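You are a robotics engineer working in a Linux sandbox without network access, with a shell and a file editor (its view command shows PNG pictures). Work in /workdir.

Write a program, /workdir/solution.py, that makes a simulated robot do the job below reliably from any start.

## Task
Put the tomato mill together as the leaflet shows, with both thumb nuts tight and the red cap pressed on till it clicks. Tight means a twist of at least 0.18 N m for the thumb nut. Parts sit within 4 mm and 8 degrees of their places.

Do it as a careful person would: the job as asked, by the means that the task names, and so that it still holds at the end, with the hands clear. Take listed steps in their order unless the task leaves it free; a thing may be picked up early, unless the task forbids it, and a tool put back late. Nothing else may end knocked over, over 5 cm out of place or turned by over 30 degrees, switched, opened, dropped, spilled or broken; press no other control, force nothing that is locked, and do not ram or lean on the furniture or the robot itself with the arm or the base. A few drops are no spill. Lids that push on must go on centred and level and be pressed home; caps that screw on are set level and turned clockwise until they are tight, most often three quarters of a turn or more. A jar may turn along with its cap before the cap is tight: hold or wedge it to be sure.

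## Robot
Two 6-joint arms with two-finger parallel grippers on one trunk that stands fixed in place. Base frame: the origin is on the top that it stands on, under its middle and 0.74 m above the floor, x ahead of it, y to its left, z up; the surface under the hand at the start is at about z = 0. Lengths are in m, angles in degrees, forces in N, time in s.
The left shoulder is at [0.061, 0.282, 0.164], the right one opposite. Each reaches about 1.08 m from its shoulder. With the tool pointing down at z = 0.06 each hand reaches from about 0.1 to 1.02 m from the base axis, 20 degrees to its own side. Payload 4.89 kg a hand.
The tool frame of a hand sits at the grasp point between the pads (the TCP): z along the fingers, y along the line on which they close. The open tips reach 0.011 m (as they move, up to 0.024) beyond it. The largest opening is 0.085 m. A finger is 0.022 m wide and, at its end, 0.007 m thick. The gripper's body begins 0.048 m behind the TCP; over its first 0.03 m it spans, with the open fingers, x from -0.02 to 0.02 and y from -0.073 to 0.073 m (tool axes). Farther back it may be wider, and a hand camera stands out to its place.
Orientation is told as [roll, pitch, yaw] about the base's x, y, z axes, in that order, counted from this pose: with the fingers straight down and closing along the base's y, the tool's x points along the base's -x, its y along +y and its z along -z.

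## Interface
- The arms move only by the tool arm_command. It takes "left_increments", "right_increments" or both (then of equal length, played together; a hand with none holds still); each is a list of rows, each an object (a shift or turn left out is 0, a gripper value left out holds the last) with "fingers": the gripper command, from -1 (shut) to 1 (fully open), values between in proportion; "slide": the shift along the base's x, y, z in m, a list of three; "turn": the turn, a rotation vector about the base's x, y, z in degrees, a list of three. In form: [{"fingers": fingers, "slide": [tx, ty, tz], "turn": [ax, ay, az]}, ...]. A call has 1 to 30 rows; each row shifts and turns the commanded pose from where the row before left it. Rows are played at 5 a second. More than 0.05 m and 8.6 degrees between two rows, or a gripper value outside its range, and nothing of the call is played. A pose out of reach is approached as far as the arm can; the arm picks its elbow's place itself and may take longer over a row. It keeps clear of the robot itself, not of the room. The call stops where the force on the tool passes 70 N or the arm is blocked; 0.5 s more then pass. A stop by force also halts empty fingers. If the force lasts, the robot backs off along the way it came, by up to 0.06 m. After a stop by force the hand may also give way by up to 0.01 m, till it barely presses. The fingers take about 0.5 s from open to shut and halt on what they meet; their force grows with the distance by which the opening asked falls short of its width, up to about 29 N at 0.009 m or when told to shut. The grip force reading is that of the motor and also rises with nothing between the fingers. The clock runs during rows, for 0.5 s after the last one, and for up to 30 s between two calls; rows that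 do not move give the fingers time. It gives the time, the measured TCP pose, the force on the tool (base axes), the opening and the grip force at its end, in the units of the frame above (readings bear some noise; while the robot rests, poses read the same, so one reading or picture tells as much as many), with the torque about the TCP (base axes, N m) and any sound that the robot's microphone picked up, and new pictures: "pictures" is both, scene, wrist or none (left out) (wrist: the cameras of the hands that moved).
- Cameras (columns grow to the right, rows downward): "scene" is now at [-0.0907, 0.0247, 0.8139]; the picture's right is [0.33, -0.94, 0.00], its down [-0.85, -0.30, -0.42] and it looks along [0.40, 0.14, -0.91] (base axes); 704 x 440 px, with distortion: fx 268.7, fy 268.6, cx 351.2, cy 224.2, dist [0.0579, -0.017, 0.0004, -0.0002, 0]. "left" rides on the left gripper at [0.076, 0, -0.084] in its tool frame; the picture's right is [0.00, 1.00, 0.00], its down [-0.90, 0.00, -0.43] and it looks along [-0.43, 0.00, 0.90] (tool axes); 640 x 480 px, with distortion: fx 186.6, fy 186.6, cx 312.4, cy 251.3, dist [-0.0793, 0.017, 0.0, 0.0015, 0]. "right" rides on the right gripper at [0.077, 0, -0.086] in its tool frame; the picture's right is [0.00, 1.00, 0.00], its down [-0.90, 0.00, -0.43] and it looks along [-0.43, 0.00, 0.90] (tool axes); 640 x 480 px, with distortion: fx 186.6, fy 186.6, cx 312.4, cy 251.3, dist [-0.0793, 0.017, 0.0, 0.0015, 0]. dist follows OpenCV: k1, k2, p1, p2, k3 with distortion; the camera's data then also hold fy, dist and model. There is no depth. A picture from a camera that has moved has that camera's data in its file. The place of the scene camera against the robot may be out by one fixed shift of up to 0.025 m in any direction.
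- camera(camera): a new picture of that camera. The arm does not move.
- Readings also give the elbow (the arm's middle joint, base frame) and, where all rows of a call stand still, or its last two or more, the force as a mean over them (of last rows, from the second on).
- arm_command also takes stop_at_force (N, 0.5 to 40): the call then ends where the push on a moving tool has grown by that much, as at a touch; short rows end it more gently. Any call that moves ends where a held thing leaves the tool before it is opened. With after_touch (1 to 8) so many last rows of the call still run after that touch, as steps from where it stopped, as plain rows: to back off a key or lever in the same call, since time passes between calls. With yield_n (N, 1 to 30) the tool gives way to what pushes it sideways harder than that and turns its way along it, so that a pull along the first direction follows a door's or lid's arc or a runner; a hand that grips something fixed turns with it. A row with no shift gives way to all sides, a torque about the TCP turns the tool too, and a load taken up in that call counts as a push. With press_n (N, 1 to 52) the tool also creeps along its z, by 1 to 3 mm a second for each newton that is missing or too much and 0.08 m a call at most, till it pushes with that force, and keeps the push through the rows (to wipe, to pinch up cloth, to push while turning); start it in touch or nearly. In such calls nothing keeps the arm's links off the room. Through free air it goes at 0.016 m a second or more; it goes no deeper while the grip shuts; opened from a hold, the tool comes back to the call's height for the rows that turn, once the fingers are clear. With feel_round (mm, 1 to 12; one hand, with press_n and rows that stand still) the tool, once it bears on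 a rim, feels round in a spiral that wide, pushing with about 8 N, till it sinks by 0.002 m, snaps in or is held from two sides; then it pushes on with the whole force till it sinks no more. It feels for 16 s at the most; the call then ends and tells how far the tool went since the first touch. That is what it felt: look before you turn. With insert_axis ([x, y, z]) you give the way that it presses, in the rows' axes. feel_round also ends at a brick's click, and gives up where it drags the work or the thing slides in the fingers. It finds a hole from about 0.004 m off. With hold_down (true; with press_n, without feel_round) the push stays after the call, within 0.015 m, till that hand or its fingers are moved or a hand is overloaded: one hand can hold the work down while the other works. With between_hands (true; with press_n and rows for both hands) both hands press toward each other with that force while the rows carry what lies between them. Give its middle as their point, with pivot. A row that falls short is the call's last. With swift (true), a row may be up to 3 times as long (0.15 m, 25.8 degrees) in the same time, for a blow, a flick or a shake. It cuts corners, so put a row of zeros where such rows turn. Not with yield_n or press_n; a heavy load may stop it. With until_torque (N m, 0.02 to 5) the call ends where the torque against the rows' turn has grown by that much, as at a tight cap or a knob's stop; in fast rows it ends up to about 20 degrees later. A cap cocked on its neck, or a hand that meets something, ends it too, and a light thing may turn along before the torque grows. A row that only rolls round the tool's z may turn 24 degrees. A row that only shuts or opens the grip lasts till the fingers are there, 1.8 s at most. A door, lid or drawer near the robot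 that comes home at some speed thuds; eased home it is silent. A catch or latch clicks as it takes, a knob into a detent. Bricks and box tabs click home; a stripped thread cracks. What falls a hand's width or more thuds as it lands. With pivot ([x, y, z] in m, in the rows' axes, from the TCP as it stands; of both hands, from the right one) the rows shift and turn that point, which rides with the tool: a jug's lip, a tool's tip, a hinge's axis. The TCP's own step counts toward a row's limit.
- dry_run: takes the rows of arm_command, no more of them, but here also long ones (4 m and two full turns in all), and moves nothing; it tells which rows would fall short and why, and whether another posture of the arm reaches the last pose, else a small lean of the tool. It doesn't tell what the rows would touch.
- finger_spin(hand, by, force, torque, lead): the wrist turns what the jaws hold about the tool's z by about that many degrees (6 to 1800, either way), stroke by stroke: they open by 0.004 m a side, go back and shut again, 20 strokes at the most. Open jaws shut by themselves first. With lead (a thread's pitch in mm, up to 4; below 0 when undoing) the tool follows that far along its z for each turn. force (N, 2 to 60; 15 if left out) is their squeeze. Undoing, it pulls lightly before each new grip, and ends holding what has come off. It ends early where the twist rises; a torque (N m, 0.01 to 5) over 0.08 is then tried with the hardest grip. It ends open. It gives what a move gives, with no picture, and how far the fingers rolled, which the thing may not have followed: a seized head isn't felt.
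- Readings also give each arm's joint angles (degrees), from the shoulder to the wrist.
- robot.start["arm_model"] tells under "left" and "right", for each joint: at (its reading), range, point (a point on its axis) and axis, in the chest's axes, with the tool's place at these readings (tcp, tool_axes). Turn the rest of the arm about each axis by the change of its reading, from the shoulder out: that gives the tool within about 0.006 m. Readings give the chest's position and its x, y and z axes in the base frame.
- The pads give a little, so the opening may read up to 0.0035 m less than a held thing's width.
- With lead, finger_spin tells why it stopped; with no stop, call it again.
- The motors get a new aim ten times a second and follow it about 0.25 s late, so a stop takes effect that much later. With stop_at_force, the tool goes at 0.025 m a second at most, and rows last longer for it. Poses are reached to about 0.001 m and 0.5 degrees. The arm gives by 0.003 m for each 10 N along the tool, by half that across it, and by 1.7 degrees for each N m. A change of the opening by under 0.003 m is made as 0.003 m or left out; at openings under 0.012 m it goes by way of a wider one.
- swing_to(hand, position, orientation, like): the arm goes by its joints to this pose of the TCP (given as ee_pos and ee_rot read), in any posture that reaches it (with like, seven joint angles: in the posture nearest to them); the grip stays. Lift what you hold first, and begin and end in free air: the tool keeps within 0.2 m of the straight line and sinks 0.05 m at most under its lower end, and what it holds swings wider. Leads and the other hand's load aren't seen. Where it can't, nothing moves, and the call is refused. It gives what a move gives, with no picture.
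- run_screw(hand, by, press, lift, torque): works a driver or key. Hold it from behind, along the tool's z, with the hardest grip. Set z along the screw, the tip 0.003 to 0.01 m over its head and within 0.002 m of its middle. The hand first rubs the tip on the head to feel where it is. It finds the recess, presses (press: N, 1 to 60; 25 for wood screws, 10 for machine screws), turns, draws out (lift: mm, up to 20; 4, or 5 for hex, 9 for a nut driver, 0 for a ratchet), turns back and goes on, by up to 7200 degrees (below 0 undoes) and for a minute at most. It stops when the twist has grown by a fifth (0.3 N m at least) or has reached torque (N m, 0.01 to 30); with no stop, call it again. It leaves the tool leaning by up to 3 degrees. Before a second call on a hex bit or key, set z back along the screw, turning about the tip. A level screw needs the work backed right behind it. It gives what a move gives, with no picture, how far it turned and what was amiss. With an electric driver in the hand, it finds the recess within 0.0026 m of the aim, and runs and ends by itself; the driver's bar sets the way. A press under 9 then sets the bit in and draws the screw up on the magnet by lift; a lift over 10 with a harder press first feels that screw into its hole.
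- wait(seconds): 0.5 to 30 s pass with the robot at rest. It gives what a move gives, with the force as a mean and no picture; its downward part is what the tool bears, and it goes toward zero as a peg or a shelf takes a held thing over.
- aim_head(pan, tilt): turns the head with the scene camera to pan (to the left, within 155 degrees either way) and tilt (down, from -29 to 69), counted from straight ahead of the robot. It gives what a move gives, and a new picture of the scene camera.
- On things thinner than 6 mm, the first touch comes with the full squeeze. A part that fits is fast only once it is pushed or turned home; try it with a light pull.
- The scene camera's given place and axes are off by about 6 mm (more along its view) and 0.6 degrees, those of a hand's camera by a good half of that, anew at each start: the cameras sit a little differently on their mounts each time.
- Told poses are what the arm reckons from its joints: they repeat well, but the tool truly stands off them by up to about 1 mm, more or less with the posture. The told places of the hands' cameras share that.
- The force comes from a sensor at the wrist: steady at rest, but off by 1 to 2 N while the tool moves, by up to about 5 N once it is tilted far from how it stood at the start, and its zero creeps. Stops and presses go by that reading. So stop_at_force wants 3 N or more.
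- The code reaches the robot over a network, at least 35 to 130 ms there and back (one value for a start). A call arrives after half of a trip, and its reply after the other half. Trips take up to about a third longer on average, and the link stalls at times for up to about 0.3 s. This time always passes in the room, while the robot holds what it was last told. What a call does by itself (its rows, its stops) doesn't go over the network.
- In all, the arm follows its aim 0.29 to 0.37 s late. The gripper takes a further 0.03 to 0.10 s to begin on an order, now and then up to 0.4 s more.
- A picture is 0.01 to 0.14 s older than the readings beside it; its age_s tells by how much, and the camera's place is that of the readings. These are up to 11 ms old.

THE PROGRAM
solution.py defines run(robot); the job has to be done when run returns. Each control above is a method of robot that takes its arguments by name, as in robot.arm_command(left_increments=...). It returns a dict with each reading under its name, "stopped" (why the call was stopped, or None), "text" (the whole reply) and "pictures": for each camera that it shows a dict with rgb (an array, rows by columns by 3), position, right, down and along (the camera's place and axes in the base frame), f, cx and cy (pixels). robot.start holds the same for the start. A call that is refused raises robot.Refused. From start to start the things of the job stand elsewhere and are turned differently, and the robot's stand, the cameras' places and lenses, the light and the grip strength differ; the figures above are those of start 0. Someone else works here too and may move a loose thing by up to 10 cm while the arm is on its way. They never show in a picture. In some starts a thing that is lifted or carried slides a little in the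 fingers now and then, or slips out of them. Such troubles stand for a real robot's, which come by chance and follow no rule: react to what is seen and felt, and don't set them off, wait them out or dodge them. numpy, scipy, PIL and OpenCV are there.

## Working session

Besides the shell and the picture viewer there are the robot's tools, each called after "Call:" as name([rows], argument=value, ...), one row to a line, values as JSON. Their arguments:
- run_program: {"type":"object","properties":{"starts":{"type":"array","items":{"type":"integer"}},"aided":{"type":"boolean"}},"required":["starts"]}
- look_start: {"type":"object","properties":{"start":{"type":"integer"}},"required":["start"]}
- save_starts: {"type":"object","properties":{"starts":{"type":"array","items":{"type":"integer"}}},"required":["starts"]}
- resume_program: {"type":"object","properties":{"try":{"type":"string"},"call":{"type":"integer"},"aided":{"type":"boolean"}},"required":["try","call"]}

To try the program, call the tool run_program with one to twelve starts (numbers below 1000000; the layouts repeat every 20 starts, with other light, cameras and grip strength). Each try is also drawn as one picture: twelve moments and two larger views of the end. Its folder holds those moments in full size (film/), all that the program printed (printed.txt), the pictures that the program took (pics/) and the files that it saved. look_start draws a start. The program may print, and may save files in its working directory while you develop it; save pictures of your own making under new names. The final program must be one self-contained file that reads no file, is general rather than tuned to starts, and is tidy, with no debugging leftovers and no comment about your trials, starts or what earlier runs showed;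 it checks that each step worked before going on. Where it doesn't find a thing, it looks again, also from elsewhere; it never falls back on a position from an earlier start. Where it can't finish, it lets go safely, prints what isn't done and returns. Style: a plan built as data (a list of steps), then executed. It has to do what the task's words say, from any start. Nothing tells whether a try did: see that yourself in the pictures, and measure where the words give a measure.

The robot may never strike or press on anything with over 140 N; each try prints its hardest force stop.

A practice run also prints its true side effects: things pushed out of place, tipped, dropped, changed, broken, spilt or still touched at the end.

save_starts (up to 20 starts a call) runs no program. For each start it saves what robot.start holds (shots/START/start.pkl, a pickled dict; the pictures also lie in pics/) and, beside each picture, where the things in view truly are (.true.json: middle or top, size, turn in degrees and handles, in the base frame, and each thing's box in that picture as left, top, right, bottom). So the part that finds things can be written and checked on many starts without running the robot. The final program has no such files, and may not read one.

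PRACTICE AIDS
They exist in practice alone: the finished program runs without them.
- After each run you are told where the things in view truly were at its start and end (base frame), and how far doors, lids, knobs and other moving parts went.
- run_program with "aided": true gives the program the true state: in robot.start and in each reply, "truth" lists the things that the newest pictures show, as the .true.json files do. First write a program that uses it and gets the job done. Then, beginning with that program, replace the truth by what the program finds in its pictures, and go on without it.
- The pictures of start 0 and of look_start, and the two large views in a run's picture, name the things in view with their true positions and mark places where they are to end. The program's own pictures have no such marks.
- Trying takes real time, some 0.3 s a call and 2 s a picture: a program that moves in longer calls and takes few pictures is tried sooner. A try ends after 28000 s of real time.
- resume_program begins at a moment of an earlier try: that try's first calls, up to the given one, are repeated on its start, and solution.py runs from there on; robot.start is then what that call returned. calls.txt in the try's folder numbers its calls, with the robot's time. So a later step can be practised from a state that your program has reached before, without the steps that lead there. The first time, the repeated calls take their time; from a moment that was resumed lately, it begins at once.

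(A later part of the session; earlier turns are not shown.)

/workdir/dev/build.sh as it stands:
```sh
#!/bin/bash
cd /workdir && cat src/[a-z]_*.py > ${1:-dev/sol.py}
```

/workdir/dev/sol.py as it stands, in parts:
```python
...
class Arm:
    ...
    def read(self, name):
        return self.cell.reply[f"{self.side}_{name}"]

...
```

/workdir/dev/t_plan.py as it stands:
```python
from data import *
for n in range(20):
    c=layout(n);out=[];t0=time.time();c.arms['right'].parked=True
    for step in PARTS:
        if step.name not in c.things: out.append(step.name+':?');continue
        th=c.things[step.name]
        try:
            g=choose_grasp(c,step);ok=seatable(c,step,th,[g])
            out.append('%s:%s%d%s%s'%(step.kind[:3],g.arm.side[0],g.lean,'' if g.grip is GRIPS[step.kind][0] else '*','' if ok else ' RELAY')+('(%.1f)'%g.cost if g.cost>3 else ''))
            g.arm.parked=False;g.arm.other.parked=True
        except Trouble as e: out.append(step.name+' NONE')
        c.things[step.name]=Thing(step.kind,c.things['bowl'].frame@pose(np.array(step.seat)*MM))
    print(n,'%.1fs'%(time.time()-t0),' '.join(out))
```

```bash
cd /workdir; cat src/h_seat.py; cat src/e_arm.py
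```

```text
# ---------------------------------------------------------------- putting a part on its seat

SHAFT_PLAY = (0.0015, 0.0015, 0.0003, 1, 1, 4)
# Level shifts in mm by which a part that catches is tried again, the nearest first.
PECKS = sorted(((x, y, 0) for x in range(-2, 3) for y in range(-2, 3) if 0 < abs(x) + abs(y) <= 2), key=np.linalg.norm)


def weigh_up(cell, arm):
    """A picture in which the held part's pose in the fingers is found anew; it may have slid down in them."""
    view, held, others = arm.look(), arm.held, cell.obstacles()
    pads = view.tool @ pose(carry(arm.load.frame, np.multiply(arm.grasp.grip.at, MM)))
    turnable, large = len(LOOKS[held.kind].yaws) > 1, held.shape.extent > 0.035
    spread = (0.002, 0.001, 0.002 if large else 0.0007, 0, 1.5 * turnable, 2 * turnable)
    view.load, tried = None, []
    for slid in (0, 0.004, 0.008):
        thing = fit([view], Thing(held.kind, raised(held.frame, -slid)), spread, others, about=raised(pads, -slid))[0]
        aside = np.linalg.norm((thing.middle - held.middle)[:2]) / MM
        thing.merit = merit([view], thing, others) - 0.04 * (slid > 0) - 0.01 * aside ** 2
        tried.append(thing)
    view.load = max(tried, key=lambda thing: thing.merit)
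    arm.load = Thing(held.kind, inverse(view.tool) @ view.load.frame)
    return view


def measure(cell, arm, views):
    """Look at the held part and at its seat. Gives the tool's pose with the part home."""
    part = arm.part
    views.append(weigh_up(cell, arm))
    cell.locate_mill(views)
    seat = cell.things["bowl"].frame @ pose(np.multiply(part.seat, MM))
    if part.guide:
        paddle = cell.things["paddle"] = fit(views, cell.things["paddle"], SHAFT_PLAY, cell.obstacles("paddle"))[0]
        axis, foot = paddle.frame[:3, 2], paddle.frame[:3, 3]
        seat[:2, 3] = (foot + axis * (part.guide * MM - foot[2]) / axis[2])[:2]
        seat[:3, :3] = spin(UP, yaw_of(paddle.frame))
    now = yaw_of(views[-1].load.frame) - yaw_of(seat)
    yaw = now if len(part.yaws) > 2 else min(part.yaws, key=lambda yaw: abs(wrap(yaw - now)))
    return seat @ pose(axes=spin(UP, yaw)) @ inverse(arm.load.frame)


def line_up(cell, arm):
    """Bring the held part over its seat, looking from the side and then from close above. Gives the tool's pose at home."""
    part, views = arm.part, []
    home = best_seat(cell, arm, part, arm.load.frame, arm.grasp.grip)
    if home is None:
        raise Trouble(f"the {part.name} cannot be seated as it is held")
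    clear = raised(home, (part.clear - part.seat[2]) * MM)
    arm.go(shifted(clear, clear[:3, 1] * 0.035))
    home = measure(cell, arm, views)
    arm.move([raised(home, clear[2, 3] - home[2, 3])])
    if not arm.lower(home[2, 3] + part.entry * MM + 0.006, 0.005, 5):
        raise Trouble(f"the {part.name} met something over its seat")
    home = measure(cell, arm, views)
    arm.settle(raised(home, part.entry * MM + 0.002))
    return home


def sink(arm, home):
    """Lower the held part till it bears; if it catches, press it lightly. Gives how many mm it is short of home."""
    for pressed in (False, True):
        if pressed:
            arm.press(-UP, press_n=8)
        arm.lower(home[2, 3] - 0.004, 0.0015, 4)
        short = (arm.tool[2, 3] - home[2, 3]) / MM
        if short < arm.part.home_within:
            break
    return short


def let_down(arm, home):
    """Lower the held part onto its seat; where it catches, lift it and try a little aside. True once it is home."""
    level = np.inf
    for _ in range(20):
        before, short = arm.tool, sink(arm, home)
        if short < arm.part.home_within:
            return True
        if short < level - 2:
            level, centre, shifts = short, raised(before, arm.tool[2, 3] + 0.002 - before[2, 3]), list(PECKS)
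        if not shifts or short > arm.part.entry + 3:
            return False
        arm.slide(UP * 0.002)
        arm.settle(shifted(centre, np.multiply(shifts.pop(0), MM)), 1)
    return False


def insert(cell, arm):
    for _ in range(2):
        cell.heard = ""
        home = line_up(cell, arm)
        if let_down(arm, home):
            return
        arm.slide(UP * (home[2, 3] + arm.part.entry * MM + 0.012 - arm.aim[2, 3]), 0.004)
    cell.mill_in_doubt = True
    raise Trouble(f"the {arm.part.name} does not go home")


def turn_true(cell, arm):
    """Turn the held part about its axis till it points along the bridge; the paddle goes round with it."""
    held = arm.aim @ arm.load.frame
    turn = pose(axes=spin(UP, wrap(yaw_of(cell.things["bowl"].frame) - yaw_of(held))))
    arm.move([held @ turn @ inverse(arm.load.frame)])
    cell.things["paddle"].frame = cell.things["paddle"].frame @ turn


def withdraw(arm):
    arm.slide(UP * max(0.225 - arm.aim[2, 3], 0.03), 0.02)


def on_seat(cell, part, views, height):
    """Whether the views show the part on its seat at a height in mm; if so, its pose is noted."""
    cell.locate_mill(views)
    seat = cell.things["bowl"].frame @ pose(np.multiply((*part.seat[:2], height), MM))
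    rocking = 3 * (len(LOOKS[part.kind].yaws) > 1)
    spread = (0.0015, 0.0015, 0, rocking, rocking, rocking)
    thing = home_in(views, Thing(part.kind, seat), cell.obstacles(part.name), spread, 0.003)
    there = thing.merit > 0.33 and np.linalg.norm((thing.frame - seat)[:3, 3]) < 0.005 and tilt_of(thing.frame) < 8
    if there:
        cell.things[part.name] = thing
    return there


def confirm(cell, arm, part, height):
    """Draw the hand up and see that the part is on its seat, if need be from other sides."""
    withdraw(arm)
    arm.fingers(WIDEST)
    with suppress(Trouble):
        if on_seat(cell, part, [arm.look()], height):
            return True
    return on_seat(cell, part, cell.look_round(cell.things["bowl"].middle), height)


def seat_part(cell, part):
    arm = fetch(cell, part)
    insert(cell, arm)
    if part.guide and len(part.yaws) == 1:
        turn_true(cell, arm)
    let_go(cell, arm)
    if not confirm(cell, arm, part, part.seat[2]):
        cell.lose(part.name)
        raise Trouble(f"the {part.name} is not on its seat")
    cell.fitted.append(part.name)


# ---------------------------------------------------------------- making parts fast

NUT_DOWN, PITCH, NUT_OPENING = 138, 1.0, 0.038
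LEAST_TWIST, TIGHT_TWIST, FIRM_TWIST = 0.19, 0.21, 0.28


def come_off(cell, part):
    """Note that a part is no longer on its seat."""
    cell.fitted.remove(part.name)
    cell.lose(part.name)
    return Trouble(f"the {part.name} has come off")


def reach_over(cell, part, opening):
    """Bring the hand that is out upright over a fitted part. Gives it, and its pose with the tips at the part's foot."""
    if part.name not in cell.fitted:
        seat_part(cell, part)
    arm = cell.by_readiness()[0]
    place = cell.things[part.name].frame[:3, 3] + UP * tip_reach(0.02)
    tools = np.array([pose(place, tool_axes(yaw)) for yaw in range(0, 360, 10)])
    room = arm.room([raised(tool, 0.02) for tool in tools], opening, cell.obstacles(part.name))
    tool = tools[np.argmin(strain(arm, tools) + 2 * np.maximum(1 - room / 0.01, 0))]
    arm.go(raised(tool, 0.045), opening)
    return arm, tool


def tighten(cell, part):
    """Spin the nut down, counting its turns, till it is on the bridge and bears the twist."""
    arm, tool = reach_over(cell, part, NUT_OPENING)
    nut, first = cell.things[part.name], cell.height(part.name)

    def rise():
        return cell.height(part.name) - NUT_DOWN

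    def turn(degrees, torque, squeeze=15):
        grip = raised(tool, (NUT_DOWN + max(rise(), 0) + 5.5 - first) * MM)
        arm.move([grip], NUT_OPENING)
        arm.settle(grip, 2)
        lead = PITCH * np.sign(degrees)
        reply = arm.command("finger_spin", hand=arm.side, by=degrees, lead=lead, torque=torque, force=squeeze)
        nut.frame = raised(nut.frame, -lead * MM * abs(reply.get("fingers rolled", 0)) / 360)
        return "twist" in (reply["stopped"] or "")

    for _ in range(7):
        if turn(np.clip(rise() / PITCH * 360 + 60, 90, 800), TIGHT_TWIST if rise() > -0.3 else LEAST_TWIST):
            break
    else:
        nut.frame = raised(nut.frame, max(-rise(), 0) * MM)
        arm.fingers(0)
        if arm.read("opening") < 0.012:
            raise come_off(cell, part)
        raise Trouble(f"the {part.name} does not come tight")
    if rise() > 1.5:
        turn(-200, FIRM_TWIST)
        raise Trouble(f"the {part.name} binds before it is down")
    for _ in range(3):
        if turn(30, FIRM_TWIST, squeeze=30):
            break
    if not confirm(cell, arm, part, NUT_DOWN):
        raise Trouble(f"the {part.name} is not down on the bridge")


def press_home(cell, part):
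    """Press the cap with the shut finger tips, harder and harder, till it clicks."""
    arm, foot = reach_over(cell, part, 0.02)
    top = raised(foot, cell.things[part.name].shape.cloud[:, 2].max())
    arm.fingers(0)
    arm.move([raised(top, 0.008)])
    arm.settle(raised(top, 0.007), 2)
    if arm.lower(top[2, 3] - 0.006, 0.001, 4):
        raise come_off(cell, part)
    for force in (18, 28, 40, 52):
        arm.press(-UP, press_n=force)
        if "snap" in cell.heard:
            break
    arm.slide(UP * 0.006, 0.002)
    if not confirm(cell, arm, part, part.seat[2]) or "snap" not in cell.heard:
        raise Trouble(f"the {part.name} did not click home")


# ---------------------------------------------------------------- moving an arm

SELF_MARGIN, MAST_MARGIN = 0.031, 0.025
CEILING = 0.38


class Arm:
    """One arm: its readings, the pose it was last told, and the moves it can make."""

    def __init__(self, cell, side):
        self.cell, self.side = cell, side
        self.linkage = Linkage(side, cell.reply)
        self.aim = self.tool
        self.mount = np.eye(4)
        self.load = self.part = self.grasp = None
        self.parked = False

    def read(self, name):
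        return self.cell.reply[f"{self.side}_{name}"]

    @property
    def tool(self):
        turn = Rotation.from_euler("xyz", self.read("ee_rot"), degrees=True).as_matrix()
        return pose(self.read("ee_pos"), turn @ FINGERS_DOWN)

    @property
    def held(self):
        """What the hand holds, in the base frame."""
        return self.load and Thing(self.load.kind, self.tool @ self.load.frame)

    @property
    def other(self):
        return self.cell.arms["right" if self.side == "left" else "left"]

    def balls(self, tools, opening, load=None):
        """The hand, and what it holds, as balls for a stack of tool poses."""
        own = hand_balls(opening)
        if load:
            cloud = load.shape.cloud[::max(1, len(load.shape.cloud) // 90)]
            own = np.vstack([own, np.c_[carry(load.frame, cloud), np.full(len(cloud), 0.003)]])
        centres = np.einsum("nij,kj->nki", tools[:, :3, :3], own[:, :3]) + tools[:, None, :3, 3]
        return np.concatenate([centres, np.broadcast_to(own[:, 3:], centres.shape[:2] + (1,))], -1)

    def body(self, tool=None):
        """The whole arm as balls."""
        tools = (self.tool if tool is None else tool)[None]
        _, upper, lower = self.linkage.solve(tools)
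        return np.vstack([self.linkage.column, upper[0], lower[0], self.balls(tools, WIDEST)[0, :8]])

    def room(self, tools, opening, things, load=None, alone=False):
        """The least gap to the things and to the robot at each tool pose; negative where the arm cannot go.

        alone: as if the other arm were parked.
        """
        tools = np.asarray(tools)
        ok, upper, lower = self.linkage.solve(tools)
        least = np.full(len(tools), -1.0)
        tools, upper, lower = tools[ok], upper[ok], lower[ok]
        if not ok.any():
            return least
        hand = self.balls(tools, opening, load)
        gripper = hand[:, :len(hand_balls(opening))]
        moving, links, bulk = (np.concatenate([end, lower], 1) for end in (hand, gripper, gripper[:, :8]))
        other = self.other.body(self.other.rest_pose() if alone else None)
        columns = np.vstack([other[:2], self.linkage.column])
        gaps = [gap(bulk, other) - SELF_MARGIN, gap(upper, other) - SELF_MARGIN,
                gap(links[:, np.r_[:gripper.shape[1], -8:0]], upper[:, :12]) - SELF_MARGIN, gap(hand, upper[:, :12]),
                gap(gripper[:, :8], lower[:, :11]) - SELF_MARGIN,
                gap(links, columns) - SELF_MARGIN, gap(hand, columns),
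                gap(moving, Linkage.MAST), gap(upper, Linkage.MAST) - MAST_MARGIN,
                gap(hand, other[:21]) - 0.008,
                (bulk[..., 2] - bulk[..., 3]).min(1), self.cell.far_edge() - (moving[..., 0] + moving[..., 3]).max(1)]
        gaps += [(thing.distance(moving[..., :3], 0.08) - moving[..., 3]).min(1) for thing in things]
        least[ok] = np.min(gaps, axis=0)
        return least

    def arc(self, a, b):
        """Poses from a to b round the arm's base, the wrist turning the way that its joint allows."""
        hub, ends = self.linkage.hub, []
        for tool in (a, b):
            dx, dy = tool[:2, 3] - hub[:2]
            upright = pose(axes=tool[:3, :3] @ FINGERS_DOWN)
            bearing, yaw = self.linkage.bearing(tool[:3, 3] - tool[:3, 2] * TOOL_LENGTH), yaw_of(upright)
            lean = Rotation.from_matrix(spin(UP, -yaw) @ upright[:3, :3]).as_rotvec(degrees=True)
            ends.append([np.degrees(np.arctan2(dy, dx)), np.hypot(dx, dy), tool[2, 3], bearing + wrap(yaw - bearing), *lean])
        first, change = np.array(ends[0]), np.subtract(ends[1], ends[0])
        length = np.hypot(np.radians(change[0]) * max(ends[0][1], ends[1][1]), change[1])
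        rows = max(1, int(np.ceil(max(length / 0.034, np.linalg.norm(change[3:]) / 7.5))))
        poses = []
        for t in np.arange(rows + 1) / rows:
            around, far, z, yaw, *lean = first + change * t
            position = hub * (1, 1, 0) + spin(UP, around)[:, 0] * far + UP * z
            poses.append(pose(position, spin(UP, yaw) @ spin(lean, 1) @ FINGERS_DOWN))
        return np.array(poses)

    def route(self, a, b, opening, things, load=None):
        """The cheapest heights along the arc from a to b: its poses and cost, or None where there is no way."""
        track = self.arc(a, b)
        levels = np.arange(min(a[2, 3], b[2, 3]), max(CEILING, a[2, 3], b[2, 3]) + 0.012, 0.024)
        first, last = np.abs(levels - a[2, 3]).argmin(), np.abs(levels - b[2, 3]).argmin()
        grid = np.repeat(track[:, None], len(levels), 1)
        grid[:, :, 2, 3] = levels
        grid[0, first], grid[-1, last] = a, b
        room = np.array([self.room(column, opening, things, load) for column in grid])
        room[0, (room[0] < 0.003) & (room[0] > room[0, first] - 0.001)] = 0.003
        height_toll = 3 * levels if load else 12 * np.abs(levels - 0.22)
        toll = np.where(room > 0.002, 1 + height_toll + 30 * np.maximum(1 - room / 0.03, 0) ** 2, np.inf)
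        costs, queue, before = {}, [(0.0, (0, first), None)], {}
        while queue:
            cost, node, parent = heapq.heappop(queue)
            if node in costs:
                continue
            costs[node], before[node] = cost, parent
            for step, climb in ((0, 1), (0, -1), (1, 0), (1, 1), (1, -1)):
                i, j = node[0] + step, node[1] + climb
                if i < len(track) and 0 <= j < len(levels):
                    price = max(toll[i, j], toll[node[0], j], toll[i, node[1]] if step else 0)
                    if np.isfinite(price):
                        heapq.heappush(queue, (cost + price, (i, j), node))
        node = (len(track) - 1, last)
        if node not in costs:
            return None
        cost, poses = costs[node], []
        while before[node]:
            poses.append(grid[node])
            node = before[node]
        return poses[::-1], cost

    def way(self, a, b, opening, things, load=None):
        """A clear way from a to b, straight along the arc or else by way of a place in the open."""
        direct = self.route(a, b, opening, things, load)
        if direct:
            return direct[0]
        for x, y in ((0.36, 0.1), (0.45, 0.35), (0.3, -0.15)):
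            via = pose((x, self.linkage.sign * y, 0.3), tool_axes(-self.linkage.sign * 30))
            legs = [self.route(p, q, opening, things, load) for p, q in ((a, via), (via, b))]
            if all(legs):
                return legs[0][0] + legs[1][0]
        return None

    def play(self, poses, opening=None, **options):
        """Send the tool through the poses; True unless it was stopped or fell short."""
        poses = [p for a, b in zip([self.aim] + list(poses), poses) for p in straight(a, b, 0.048, 8.4)]
        for first in range(0, len(poses), 30):
            batch = poses[first:first + 30]
            rows = [{"slide": (b[:3, 3] - a[:3, 3]).tolist(), "turn": turn_between(a, b).tolist()}
                    for a, b in zip([self.aim] + batch, batch)]
            if opening is not None:
                rows[0]["fingers"] = float(np.clip(2 * opening / WIDEST - 1, -1, 1))
            reply = self.cell.call("arm_command", **{f"{self.side}_increments": rows}, **options)
            stopped = reply["stopped"] or "out of reach" in reply["text"]
            self.aim = self.tool if stopped else batch[-1]
            self.check_load()
            if stopped:
                return False
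        return True

    def check_load(self):
        if self.load and self.read("opening") < self.grasp.grip.width * MM * 0.4:
            self.cell.last_seen[self.part.name] = self.held
            self.load = None
            raise Trouble("it slipped out of the fingers")

    def move(self, poses, opening=None):
        """Send the tool through poses that should be free."""
        if not self.play(poses, opening):
            raise Trouble(f"the {self.side} arm was stopped on its way")

    def fingers(self, opening):
        self.play([self.aim], opening)

    def slide(self, by, step=0.04, **options):
        """Shift the tool straight from where it was last told to be."""
        return self.play(straight(self.aim, shifted(self.aim, by), step), **options)

    def lower(self, height, step, force):
        """Go straight down to a height; False if a touch of that force ends it sooner."""
        return self.slide(UP * (height - self.aim[2, 3]), step, stop_at_force=force)

    def settle(self, goal, attempts=3):
        """Bring the tool onto a pose close by, as nearly as the arm's steps of 1 mm and half a degree allow."""
        for attempt in range(attempts):
            steps = np.r_[(goal[:3, 3] - self.tool[:3, 3]) / MM, turn_between(self.tool, goal) * 2]
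            steps = np.round(steps) * (np.abs(steps) > 0.5 + 0.1 * attempt)
            if not steps.any():
                return
            self.move([pose(self.aim[:3, 3] + steps[:3] * MM, spin(steps[3:], 0.5) @ self.aim[:3, :3])])

    def command(self, name, **arguments):
        """A call that moves the tool in a way of its own."""
        reply = self.cell.call(name, **arguments)
        self.aim = self.tool
        self.check_load()
        return reply

    def press(self, way, **how):
        """Push along a way with the tool otherwise at rest."""
        self.command("arm_command", **{f"{self.side}_increments": [{}] * 5}, insert_axis=way.tolist(), **how)

    def look(self):
        picture = self.cell.call("camera", camera=self.side)["pictures"][self.side]
        robot = np.vstack([self.body()[:-12], self.other.body(), Linkage.MAST])
        view = View(picture, self.tool, self.read("opening"), robot, self.mount)
        view.load = self.held
        return view

    def rest_pose(self, bearing=150, far=0.56):
        turn = self.linkage.sign * bearing
        return pose(self.linkage.hub * (1, 1, 0) + spin(UP, turn)[:, 0] * far + UP * 0.36, tool_axes(turn))

    def park(self):
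        """Swing the arm back, close in to its base, where it is out of the other's way."""
        if not self.parked:
            self.go(self.rest_pose(10, 0.36), alone=False)
            self.swing([self.rest_pose(115, 0.34), self.rest_pose()])
            self.parked = True

    def swing(self, stations):
        self.move([p for a, b in zip([self.aim] + stations, stations) for p in self.arc(a, b)[1:]])

    def go(self, goal, opening=None, alone=True):
        """Travel to a pose by a clear way, the other arm parked first."""
        if alone:
            self.other.park()
        if self.parked:
            self.swing([self.rest_pose(115, 0.34), self.rest_pose(10, 0.36)])
            self.parked = False
        if opening is not None and opening < self.read("opening") - 0.005:
            self.fingers(opening)
        poses = self.way(self.aim, goal, opening or self.read("opening"), self.cell.obstacles(), self.load)
        if poses is None:
            raise NoWay(f"the {self.side} arm has no clear way")
        self.move(poses + [goal], opening)
```

```bash
cd /workdir; dev/build.sh; cmp dev/sol.py solution.py && echo same; mkdir -p bak/src_037 && cp src/*.py bak/src_037/; python3 -c "import ast;ast.parse(open('solution.py').read())"; python3 -m pyflakes solution.py 2>&1 | head; grep -nE "open\(|pickle|imwrite|truth|np\.save|np\.load" solution.py; cd dev; timeout 500 python3 t_plan.py 2>&1 | tail -8; free -m
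```

```text
same
python3.13: No module named pyflakes
12 4.6s sie:r0 pad:r-9 spr:r0 bri:r0 nut:r0 nut:r0 cra:l0 cap:l0
13 4.8s sie:r0 pad:r9 spr:r0 bri:r0 nut:r0 nut:l0 cra:l9* RELAY cap:l0
14 4.5s sie:r0 pad:r0 spr:r0 bri:r0 nut:r0 nut:r0 cra:l0* RELAY cap:r0
15 4.5s sie:l-9 pad:l-9 spr:l0 bri:l0 nut:l18 RELAY nut:l0 cra:l0 cap:l0
16 4.3s sie:r9 pad:r-9 spr:r0 bri:r18*(3.0) nut:r0 nut:r0 cra:l0 cap:l0
17 4.3s sie:l0 pad:l9 spr:l18 bri:l0 nut:l0 nut:l0 cra:l0 cap:l0
18 4.4s sie:l-9 pad:l0 spr:l0 bri:l9* nut:l0 nut:l0 cra:l0 cap:l0
19 4.2s sie:l-9 pad:l9 spr:l0 bri:l0 nut:l0 nut:l0 cra:l18* RELAY cap:l0
               total        used        free      shared  buff/cache   available
Mem:            3984         397        3339          13         508        3587
Swap:              0           0           0
```

Call:
run_program(starts=[154,155,156,157,158,159,160,161,162,163,164,165])

```text
start 154: the program ran to its end; ended at 874 s after 282 calls; force stops 0; side effects: none; picture: runs/037_start154/film.png
truly, at the start (base frame, m): sieve plate middle [0.117, 0.212, 0.01], turned -90.0 degrees; mill paddle middle [0.37, 0.246, 0.059], turned -78.0 degrees; coil spring middle [0.413, 0.099, 0.016], turned -61.0 degrees; mill bridge middle [0.369, -0.188, 0.016], turned -18.0 degrees; mill crank middle [0.094, -0.274, 0.023], turned 73.0 degrees; thumb nut middle [0.384, -0.329, 0.008], turned -163.0 degrees; thumb nut middle [0.315, -0.28, 0.008], turned 76.0 degrees; crank cap middle [0.252, 0.314, 0.009], turned 52.0 degrees; leaflet middle [0.606, 0.024, 0.133], turned -88.0 degrees; mill bowl middle [0.29, 0.0, 0.077], turned -90.0 degrees; paddle holder middle [0.37, 0.246, 0.014], turned -78.0 degrees; bridge holder middle [0.369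, -0.188, 0.006], turned -108.0 degrees
truly, at the end (base frame, m): sieve plate middle [0.29, -0.001, 0.08], turned -120.0 degrees; mill paddle middle [0.29, 0.0, 0.12], turned -90.0 degrees; coil spring middle [0.289, -0.001, 0.113], turned 90.0 degrees; mill bridge middle [0.29, -0.001, 0.134], turned 90.0 degrees; mill crank middle [0.29, -0.035, 0.164], turned -89.0 degrees; thumb nut middle [0.29, 0.102, 0.146], turned -120.0 degrees; thumb nut middle [0.289, -0.102, 0.146], turned 88.0 degrees; crank cap middle [0.29, 0.0, 0.164], turned -8.0 degrees
The tomato mill is put together.

start 155: the program ran to its end; ended at 818 s after 262 calls; force stops 0; side effects: none; picture: runs/037_start155/film.png
truly, at the start (base frame, m): sieve plate middle [0.068, 0.179, 0.01], turned 52.0 degrees; mill paddle middle [0.418, 0.165, 0.052], turned 81.0 degrees; coil spring middle [0.306, 0.31, 0.016], turned -111.0 degrees; mill bridge middle [0.388, -0.265, 0.016], turned -15.0 degrees; mill crank middle [0.302, -0.422, 0.023], turned -134.0 degrees; thumb nut middle [0.416, -0.019, 0.008], turned -74.0 degrees; thumb nut middle [0.219, -0.24, 0.008], turned -9.0 degrees; crank cap middle [0.222, 0.152, 0.009], turned 124.0 degrees; leaflet middle [0.604, 0.069, 0.133], turned -89.0 degrees; bridge holder middle [0.388, -0.265, 0.006], turned -105.0 degrees; paddle holder middle [0.368, 0.175, 0.014], turned -98.0 degrees; mill bowl middle [0.29, -0.05, 0.077], turned -90.0 degrees
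truly, at the end (base frame, m): sieve plate middle [0.289, -0.05, 0.08], turned 67.0 degrees; mill paddle middle [0.289, -0.051, 0.12], turned -89.0 degrees; coil spring middle [0.289, -0.051, 0.113], turned -155.0 degrees; mill bridge middle [0.29, -0.051, 0.134], turned -90.0 degrees; mill crank middle [0.29, -0.086, 0.164], turned -89.0 degrees; thumb nut middle [0.289, 0.052, 0.146], turned 0.0 degrees; thumb nut middle [0.29, -0.152, 0.146], turned -24.0 degrees; crank cap middle [0.29, -0.051, 0.164], turned 154.0 degrees
The tomato mill is put together.

start 156: the program ran to its end; ended at 831 s after 257 calls; force stops 0; side effects: none; picture: runs/037_start156/film.png
truly, at the start (base frame, m): sieve plate middle [0.192, 0.381, 0.01], turned -93.0 degrees; mill paddle middle [0.457, 0.292, 0.044], turned 162.0 degrees; coil spring middle [0.148, 0.193, 0.016], turned -131.0 degrees; mill bridge middle [0.319, -0.076, 0.016], turned -14.0 degrees; mill crank middle [0.217, -0.298, 0.023], turned -99.0 degrees; thumb nut middle [0.433, -0.214, 0.008], turned 91.0 degrees; thumb nut middle [0.265, -0.195, 0.008], turned 168.0 degrees; crank cap middle [0.337, 0.458, 0.009], turned 43.0 degrees; leaflet middle [0.639, 0.058, 0.133], turned -90.0 degrees; paddle holder middle [0.387, 0.298, 0.014], turned -130.0 degrees; mill bowl middle [0.34, 0.1, 0.077], turned -90.0 degrees; bridge holder middle [0.319, -0.076, 0.006], turned -104.0 degrees
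truly, at the end (base frame, m): sieve plate middle [0.341, 0.1, 0.08], turned 157.0 degrees; mill paddle middle [0.341, 0.099, 0.12], turned -90.0 degrees; coil spring middle [0.341, 0.099, 0.113], turned -161.0 degrees; mill bridge middle [0.34, 0.1, 0.134], turned 90.0 degrees; mill crank middle [0.341, 0.064, 0.165], turned -90.0 degrees; thumb nut middle [0.34, 0.202, 0.146], turned 113.0 degrees; thumb nut middle [0.34, -0.002, 0.146], turned -179.0 degrees; crank cap middle [0.341, 0.099, 0.164], turned 14.0 degrees
The tomato mill is put together.

start 157: the program ran to its end; ended at 791 s after 248 calls; force stops 0; side effects: none; picture: runs/037_start157/film.png
truly, at the start (base frame, m): sieve plate middle [0.339, 0.241, 0.01], turned 62.0 degrees; mill paddle middle [0.542, 0.318, 0.044], turned -85.0 degrees; coil spring middle [0.243, 0.404, 0.016], turned -104.0 degrees; mill bridge middle [0.399, -0.229, 0.016], turned -32.0 degrees; mill crank middle [0.487, -0.067, 0.023], turned 120.0 degrees; thumb nut middle [0.124, -0.078, 0.008], turned -113.0 degrees; thumb nut middle [0.184, -0.284, 0.008], turned -138.0 degrees; crank cap middle [0.464, 0.422, 0.009], turned -131.0 degrees; mill bowl middle [0.34, 0.0, 0.077], turned -90.0 degrees; leaflet middle [0.679, -0.007, 0.133], turned -94.0 degrees; paddle holder middle [0.484, 0.197, 0.014], turned -77.0 degrees; bridge holder middle [0.399, -0.229, 0.006], turned -122.0 degrees
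truly, at the end (base frame, m): sieve plate middle [0.34, 0.0, 0.08], turned 31.0 degrees; mill paddle middle [0.34, 0.0, 0.12], turned -90.0 degrees; coil spring middle [0.339, 0.0, 0.113], turned 46.0 degrees; mill bridge middle [0.339, 0.0, 0.134], turned -90.0 degrees; mill crank middle [0.34, -0.035, 0.164], turned -90.0 degrees; thumb nut middle [0.339, 0.102, 0.146], turned 29.0 degrees; thumb nut middle [0.34, -0.102, 0.146], turned -127.0 degrees; crank cap middle [0.34, 0.0, 0.164], turned -146.0 degrees
The tomato mill is put together.

start 158: the program ran to its end; ended at 750 s after 242 calls; force stops 0; side effects: none; picture: runs/037_start158/film.png
truly, at the start (base frame, m): sieve plate middle [0.23, 0.223, 0.01], turned 15.0 degrees; mill paddle middle [0.477, 0.316, 0.044], turned 173.0 degrees; coil spring middle [0.339, 0.334, 0.016], turned -69.0 degrees; mill bridge middle [0.344, -0.188, 0.016], turned 12.0 degrees; mill crank middle [0.274, -0.347, 0.023], turned 100.0 degrees; thumb nut middle [0.157, -0.249, 0.008], turned -1.0 degrees; thumb nut middle [0.356, -0.283, 0.008], turned 131.0 degrees; crank cap middle [0.492, 0.114, 0.009], turned -5.0 degrees; leaflet middle [0.664, -0.11, 0.133], turned -77.0 degrees; paddle holder middle [0.435, 0.205, 0.014], turned -90.0 degrees; mill bowl middle [0.34, 0.0, 0.077], turned -90.0 degrees; bridge holder middle [0.344, -0.188, 0.006], turned -78.0 degrees
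truly, at the end (base frame, m): sieve plate middle [0.339, 0.0, 0.08], turned -15.0 degrees; mill paddle middle [0.339, 0.0, 0.12], turned -91.0 degrees; coil spring middle [0.338, 0.001, 0.113], turned -129.0 degrees; mill bridge middle [0.339, 0.0, 0.134], turned -90.0 degrees; mill crank middle [0.339, -0.035, 0.164], turned -90.0 degrees; thumb nut middle [0.339, 0.102, 0.146], turned 31.0 degrees; thumb nut middle [0.34, -0.102, 0.146], turned 134.0 degrees; crank cap middle [0.339, 0.0, 0.164], turned 15.0 degrees
The tomato mill is put together.

start 159: the program ran to its end; ended at 857 s after 319 calls; force stops 0; side effects: none; picture: runs/037_start159/film.png
truly, at the start (base frame, m): sieve plate middle [0.18, 0.208, 0.01], turned -102.0 degrees; mill paddle middle [0.381, 0.172, 0.051], turned 145.0 degrees; coil spring middle [0.114, 0.074, 0.016], turned 10.0 degrees; mill bridge middle [0.365, -0.235, 0.016], turned 2.0 degrees; mill crank middle [0.204, -0.479, 0.023], turned 37.0 degrees; thumb nut middle [0.132, -0.199, 0.008], turned 145.0 degrees; thumb nut middle [0.069, -0.276, 0.008], turned -17.0 degrees; crank cap middle [0.378, 0.3, 0.009], turned -21.0 degrees; leaflet middle [0.605, 0.04, 0.133], turned -89.0 degrees; mill bowl middle [0.24, -0.05, 0.077], turned -90.0 degrees; bridge holder middle [0.365, -0.235, 0.006], turned -88.0 degrees
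truly, at the end (base frame, m): sieve plate middle [0.239, -0.049, 0.08], turned -128.0 degrees; mill paddle middle [0.24, -0.05, 0.12], turned -90.0 degrees; coil spring middle [0.239, -0.049, 0.113], turned 55.0 degrees; mill bridge middle [0.24, -0.05, 0.134], turned -90.0 degrees; mill crank middle [0.239, -0.085, 0.164], turned -90.0 degrees; thumb nut middle [0.24, -0.152, 0.146], turned 142.0 degrees; thumb nut middle [0.239, 0.052, 0.146], turned 4.0 degrees; crank cap middle [0.24, -0.05, 0.164], turned -111.0 degrees
The tomato mill is put together.

start 160: the program ran to its end; ended at 829 s after 261 calls; force stops 0; side effects: none; picture: runs/037_start160/film.png
truly, at the start (base frame, m): sieve plate middle [0.117, 0.209, 0.01], turned 178.0 degrees; mill paddle middle [0.369, 0.238, 0.059], turned -82.0 degrees; coil spring middle [0.233, 0.428, 0.016], turned -149.0 degrees; mill bridge middle [0.192, -0.157, 0.016], turned -14.0 degrees; mill crank middle [0.243, -0.306, 0.023], turned 23.0 degrees; thumb nut middle [0.381, -0.189, 0.008], turned -105.0 degrees; thumb nut middle [0.388, -0.343, 0.008], turned 178.0 degrees; crank cap middle [0.587, 0.223, 0.009], turned -54.0 degrees; leaflet middle [0.587, -0.029, 0.133], turned -87.0 degrees; paddle holder middle [0.369, 0.238, 0.014], turned -82.0 degrees; mill bowl middle [0.29, 0.05, 0.077], turned -90.0 degrees
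truly, at the end (base frame, m): sieve plate middle [0.289, 0.049, 0.08], turned 148.0 degrees; mill paddle middle [0.289, 0.048, 0.12], turned -90.0 degrees; coil spring middle [0.29, 0.048, 0.113], turned 151.0 degrees; mill bridge middle [0.29, 0.048, 0.134], turned 90.0 degrees; mill crank middle [0.29, 0.013, 0.164], turned -90.0 degrees; thumb nut middle [0.29, -0.053, 0.146], turned -92.0 degrees; thumb nut middle [0.29, 0.151, 0.146], turned -124.0 degrees; crank cap middle [0.289, 0.048, 0.164], turned 21.0 degrees
The tomato mill is put together.

start 161: the program ran to its end; ended at 809 s after 267 calls; force stops 0; side effects: none; picture: runs/037_start161/film.png
truly, at the start (base frame, m): sieve plate middle [0.247, 0.406, 0.01], turned 25.0 degrees; mill paddle middle [0.497, 0.349, 0.044], turned 106.0 degrees; coil spring middle [0.204, 0.14, 0.016], turned 150.0 degrees; mill bridge middle [0.348, -0.13, 0.016], turned 4.0 degrees; mill crank middle [0.561, 0.075, 0.023], turned -114.0 degrees; thumb nut middle [0.329, -0.26, 0.008], turned 114.0 degrees; thumb nut middle [0.562, -0.046, 0.008], turned -57.0 degrees; crank cap middle [0.311, 0.223, 0.009], turned 117.0 degrees; mill bowl middle [0.34, 0.05, 0.077], turned -90.0 degrees; leaflet middle [0.71, 0.036, 0.133], turned -90.0 degrees; paddle holder middle [0.473, 0.254, 0.014], turned -77.0 degrees; bridge holder middle [0.348, -0.13, 0.006], turned -86.0 degrees
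truly, at the end (base frame, m): sieve plate middle [0.341, 0.05, 0.08], turned -170.0 degrees; mill paddle middle [0.341, 0.049, 0.12], turned -90.0 degrees; coil spring middle [0.341, 0.049, 0.113], turned 165.0 degrees; mill bridge middle [0.34, 0.049, 0.134], turned -89.0 degrees; mill crank middle [0.341, 0.014, 0.164], turned -90.0 degrees; thumb nut middle [0.34, 0.152, 0.146], turned 128.0 degrees; thumb nut middle [0.34, -0.052, 0.146], turned -87.0 degrees; crank cap middle [0.341, 0.049, 0.164], turned 147.0 degrees
Trouble in 'lay the bridge over the shaft and the studs': it slipped out of the fingers.
The tomato mill is put together.

start 162: the program ran to its end; ended at 786 s after 255 calls; force stops 0; side effects: none; picture: runs/037_start162/film.png
truly, at the start (base frame, m): sieve plate middle [0.293, 0.354, 0.01], turned 119.0 degrees; mill paddle middle [0.463, 0.356, 0.044], turned -55.0 degrees; coil spring middle [0.198, 0.109, 0.016], turned 151.0 degrees; mill bridge middle [0.299, -0.19, 0.016], turned -15.0 degrees; mill crank middle [0.52, -0.388, 0.023], turned -131.0 degrees; thumb nut middle [0.438, -0.267, 0.008], turned 69.0 degrees; thumb nut middle [0.239, -0.357, 0.008], turned -157.0 degrees; crank cap middle [0.484, 0.107, 0.009], turned 77.0 degrees; leaflet middle [0.642, -0.058, 0.133], turned -85.0 degrees; paddle holder middle [0.435, 0.205, 0.014], turned -90.0 degrees; mill bowl middle [0.34, 0.0, 0.077], turned -90.0 degrees
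truly, at the end (base frame, m): sieve plate middle [0.339, 0.0, 0.08], turned 61.0 degrees; mill paddle middle [0.34, 0.0, 0.12], turned -90.0 degrees; coil spring middle [0.339, 0.0, 0.113], turned 150.0 degrees; mill bridge middle [0.34, -0.001, 0.134], turned -90.0 degrees; mill crank middle [0.34, -0.036, 0.164], turned -89.0 degrees; thumb nut middle [0.34, 0.102, 0.146], turned 69.0 degrees; thumb nut middle [0.34, -0.102, 0.146], turned -163.0 degrees; crank cap middle [0.34, 0.0, 0.164], turned -166.0 degrees
The tomato mill is put together.

start 163: the program ran to its end; ended at 867 s after 285 calls; force stops 0; side effects: none; picture: runs/037_start163/film.png
truly, at the start (base frame, m): sieve plate middle [0.177, 0.287, 0.01], turned 2.0 degrees; mill paddle middle [0.391, 0.154, 0.044], turned 9.0 degrees; coil spring middle [0.231, 0.426, 0.016], turned -137.0 degrees; mill bridge middle [0.192, -0.126, 0.016], turned -12.0 degrees; mill crank middle [0.243, -0.257, 0.023], turned -84.0 degrees; thumb nut middle [0.35, -0.241, 0.008], turned -124.0 degrees; thumb nut middle [0.109, -0.232, 0.008], turned 64.0 degrees; crank cap middle [0.358, 0.372, 0.009], turned 112.0 degrees; leaflet middle [0.579, -0.021, 0.133], turned -87.0 degrees; mill bowl middle [0.24, 0.05, 0.077], turned -90.0 degrees; paddle holder middle [0.335, 0.255, 0.014], turned -90.0 degrees
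truly, at the end (base frame, m): sieve plate middle [0.239, 0.05, 0.08], turned -28.0 degrees; mill paddle middle [0.239, 0.05, 0.12], turned -91.0 degrees; coil spring middle [0.238, 0.049, 0.113], turned 163.0 degrees; mill bridge middle [0.239, 0.049, 0.134], turned 90.0 degrees; mill crank middle [0.238, 0.014, 0.164], turned -91.0 degrees; thumb nut middle [0.239, -0.052, 0.146], turned -112.0 degrees; thumb nut middle [0.239, 0.152, 0.146], turned 95.0 degrees; crank cap middle [0.239, 0.05, 0.164], turned 97.0 degrees
The tomato mill is put together.

start 164: the program ran to its end; ended at 854 s after 283 calls; force stops 0; side effects: none; picture: runs/037_start164/film.png
truly, at the start (base frame, m): sieve plate middle [0.222, 0.403, 0.01], turned -153.0 degrees; mill paddle middle [0.411, 0.4, 0.044], turned -84.0 degrees; coil spring middle [0.437, 0.177, 0.016], turned 134.0 degrees; mill bridge middle [0.24, -0.175, 0.016], turned 14.0 degrees; mill crank middle [0.504, -0.375, 0.023], turned 88.0 degrees; thumb nut middle [0.298, -0.305, 0.008], turned 132.0 degrees; thumb nut middle [0.07, -0.169, 0.008], turned -93.0 degrees; crank cap middle [0.511, 0.253, 0.009], turned -77.0 degrees; leaflet middle [0.613, -0.028, 0.133], turned -77.0 degrees; paddle holder middle [0.385, 0.255, 0.014], turned -90.0 degrees; mill bowl middle [0.29, 0.05, 0.077], turned -90.0 degrees
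truly, at the end (base frame, m): sieve plate middle [0.289, 0.05, 0.08], turned -167.0 degrees; mill paddle middle [0.289, 0.05, 0.12], turned -90.0 degrees; coil spring middle [0.289, 0.049, 0.113], turned 180.0 degrees; mill bridge middle [0.289, 0.05, 0.134], turned 90.0 degrees; mill crank middle [0.289, 0.015, 0.165], turned -89.0 degrees; thumb nut middle [0.29, -0.052, 0.146], turned 125.0 degrees; thumb nut middle [0.289, 0.152, 0.146], turned -69.0 degrees; crank cap middle [0.289, 0.05, 0.164], turned -152.0 degrees
Trouble in 'lay the sieve plate in the bowl': the sieve is not between the fingers.
The tomato mill is put together.

start 165: the program ran to its end; ended at 920 s after 307 calls; force stops 0; side effects: none; picture: runs/037_start165/film.png
truly, at the start (base frame, m): sieve plate middle [0.22, 0.354, 0.01], turned 114.0 degrees; mill paddle middle [0.492, 0.418, 0.044], turned 10.0 degrees; coil spring middle [0.328, 0.385, 0.016], turned 77.0 degrees; mill bridge middle [0.37, -0.085, 0.016], turned 0.0 degrees; mill crank middle [0.333, -0.185, 0.023], turned -70.0 degrees; thumb nut middle [0.225, -0.161, 0.008], turned 150.0 degrees; thumb nut middle [0.514, -0.167, 0.008], turned -70.0 degrees; crank cap middle [0.566, 0.255, 0.009], turned -152.0 degrees; mill bowl middle [0.34, 0.1, 0.077], turned -90.0 degrees; bridge holder middle [0.37, -0.085, 0.006], turned -90.0 degrees; paddle holder middle [0.435, 0.305, 0.014], turned -90.0 degrees; leaflet middle [0.703, 0.12, 0.133], turned -89.0 degrees
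truly, at the end (base frame, m): sieve plate middle [0.34, 0.099, 0.08], turned 39.0 degrees; mill paddle middle [0.34, 0.1, 0.12], turned -91.0 degrees; coil spring middle [0.34, 0.1, 0.113], turned 62.0 degrees; mill bridge middle [0.34, 0.1, 0.134], turned 90.0 degrees; mill crank middle [0.34, 0.065, 0.164], turned -90.0 degrees; thumb nut middle [0.34, -0.003, 0.146], turned 138.0 degrees; thumb nut middle [0.339, 0.201, 0.146], turned -41.0 degrees; crank cap middle [0.34, 0.1, 0.164], turned -151.0 degrees
Trouble in 'put the crank on the shaft': it slipped out of the fingers.
The tomato mill is put together.
```

View /workdir/runs/037_start161/film.png

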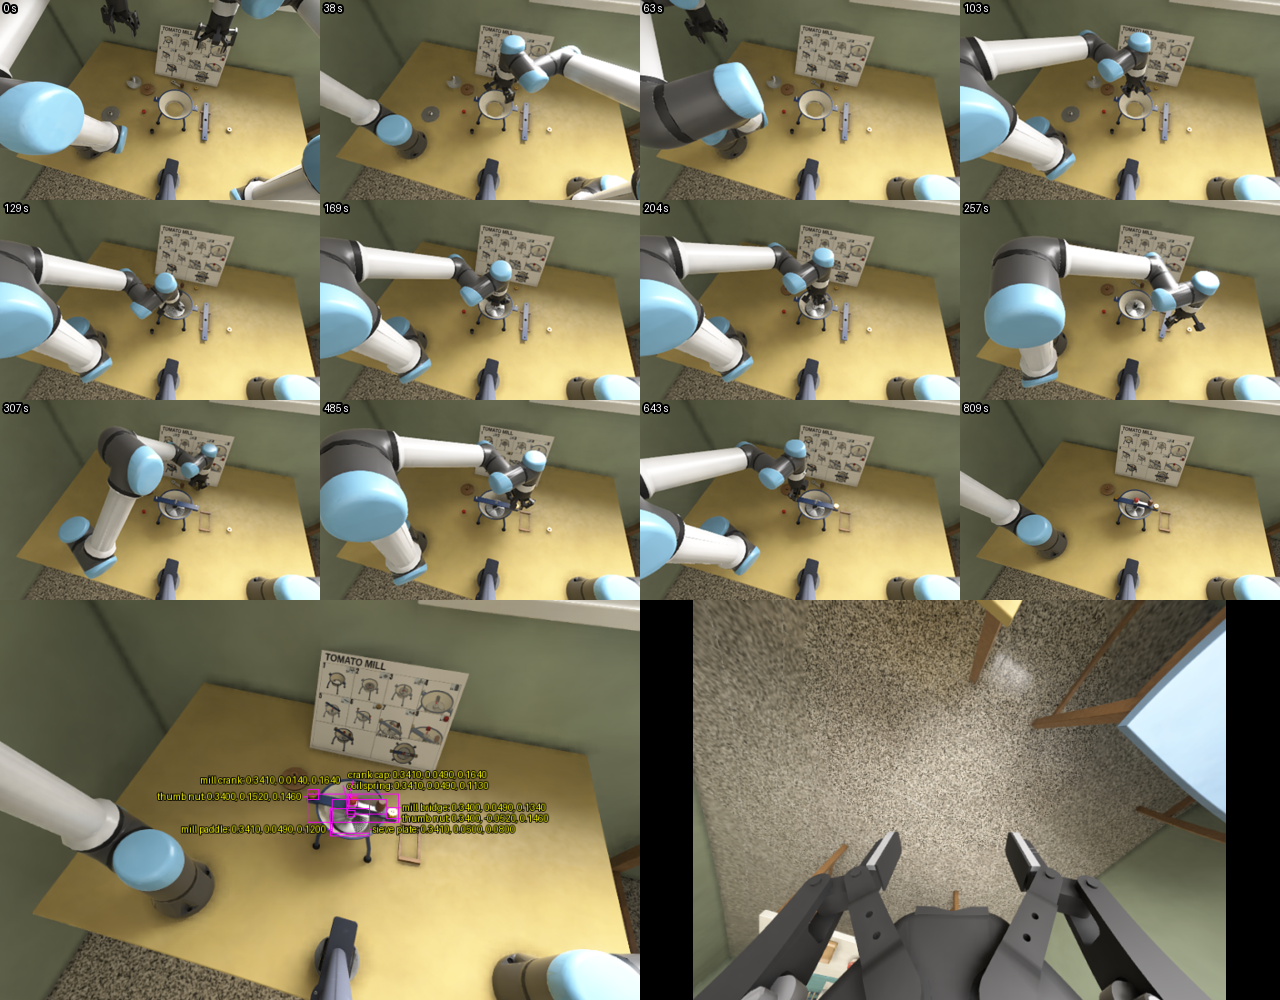

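View /workdir/runs/037_start165/film.png

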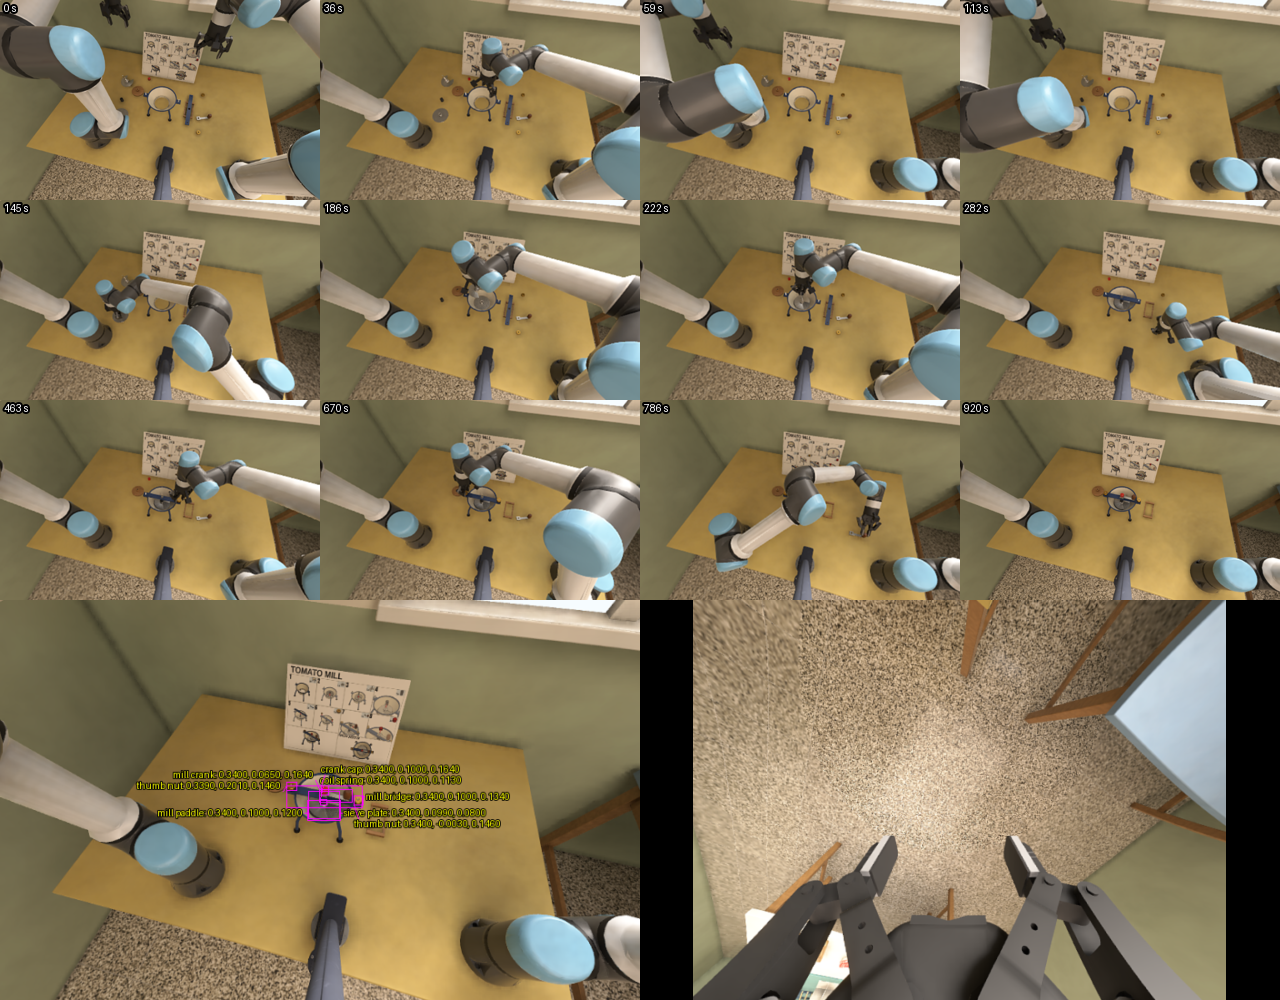

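```bash
cd /workdir; ls runs/037_start161; head -5 runs/037_start161/calls.txt; for s in 154 155 156 157 158 159 160 161 162 163 164 165; do echo "$s spins=$(grep -c finger_spin runs/037_start$s/calls.txt) $(grep -i -c -E 'thud' runs/037_start$s/calls.txt)"; done; grep -n finger_spin runs/037_start161/calls.txt | cut -c1-260
```

```text
calls.txt
film
film.png
pics
printed.txt
solution.py
1 0.9 s arm_command
2 1.8 s arm_command
3 4.0 s arm_command
4 11.6 s arm_command
5 12.8 s arm_command
154 spins=8 0
155 spins=11 0
156 spins=8 0
157 spins=8 0
158 spins=8 0
159 spins=8 0
160 spins=8 0
161 spins=8 0
162 spins=9 0
163 spins=12 0
164 spins=8 0
165 spins=8 0
160:160 376.4 s finger_spin
164:164 433.5 s finger_spin
167:167 485.3 s finger_spin
171:171 501.4 s finger_spin
198:198 586.5 s finger_spin
201:201 643.2 s finger_spin
203:203 692.5 s finger_spin
205:205 705.1 s finger_spin
```

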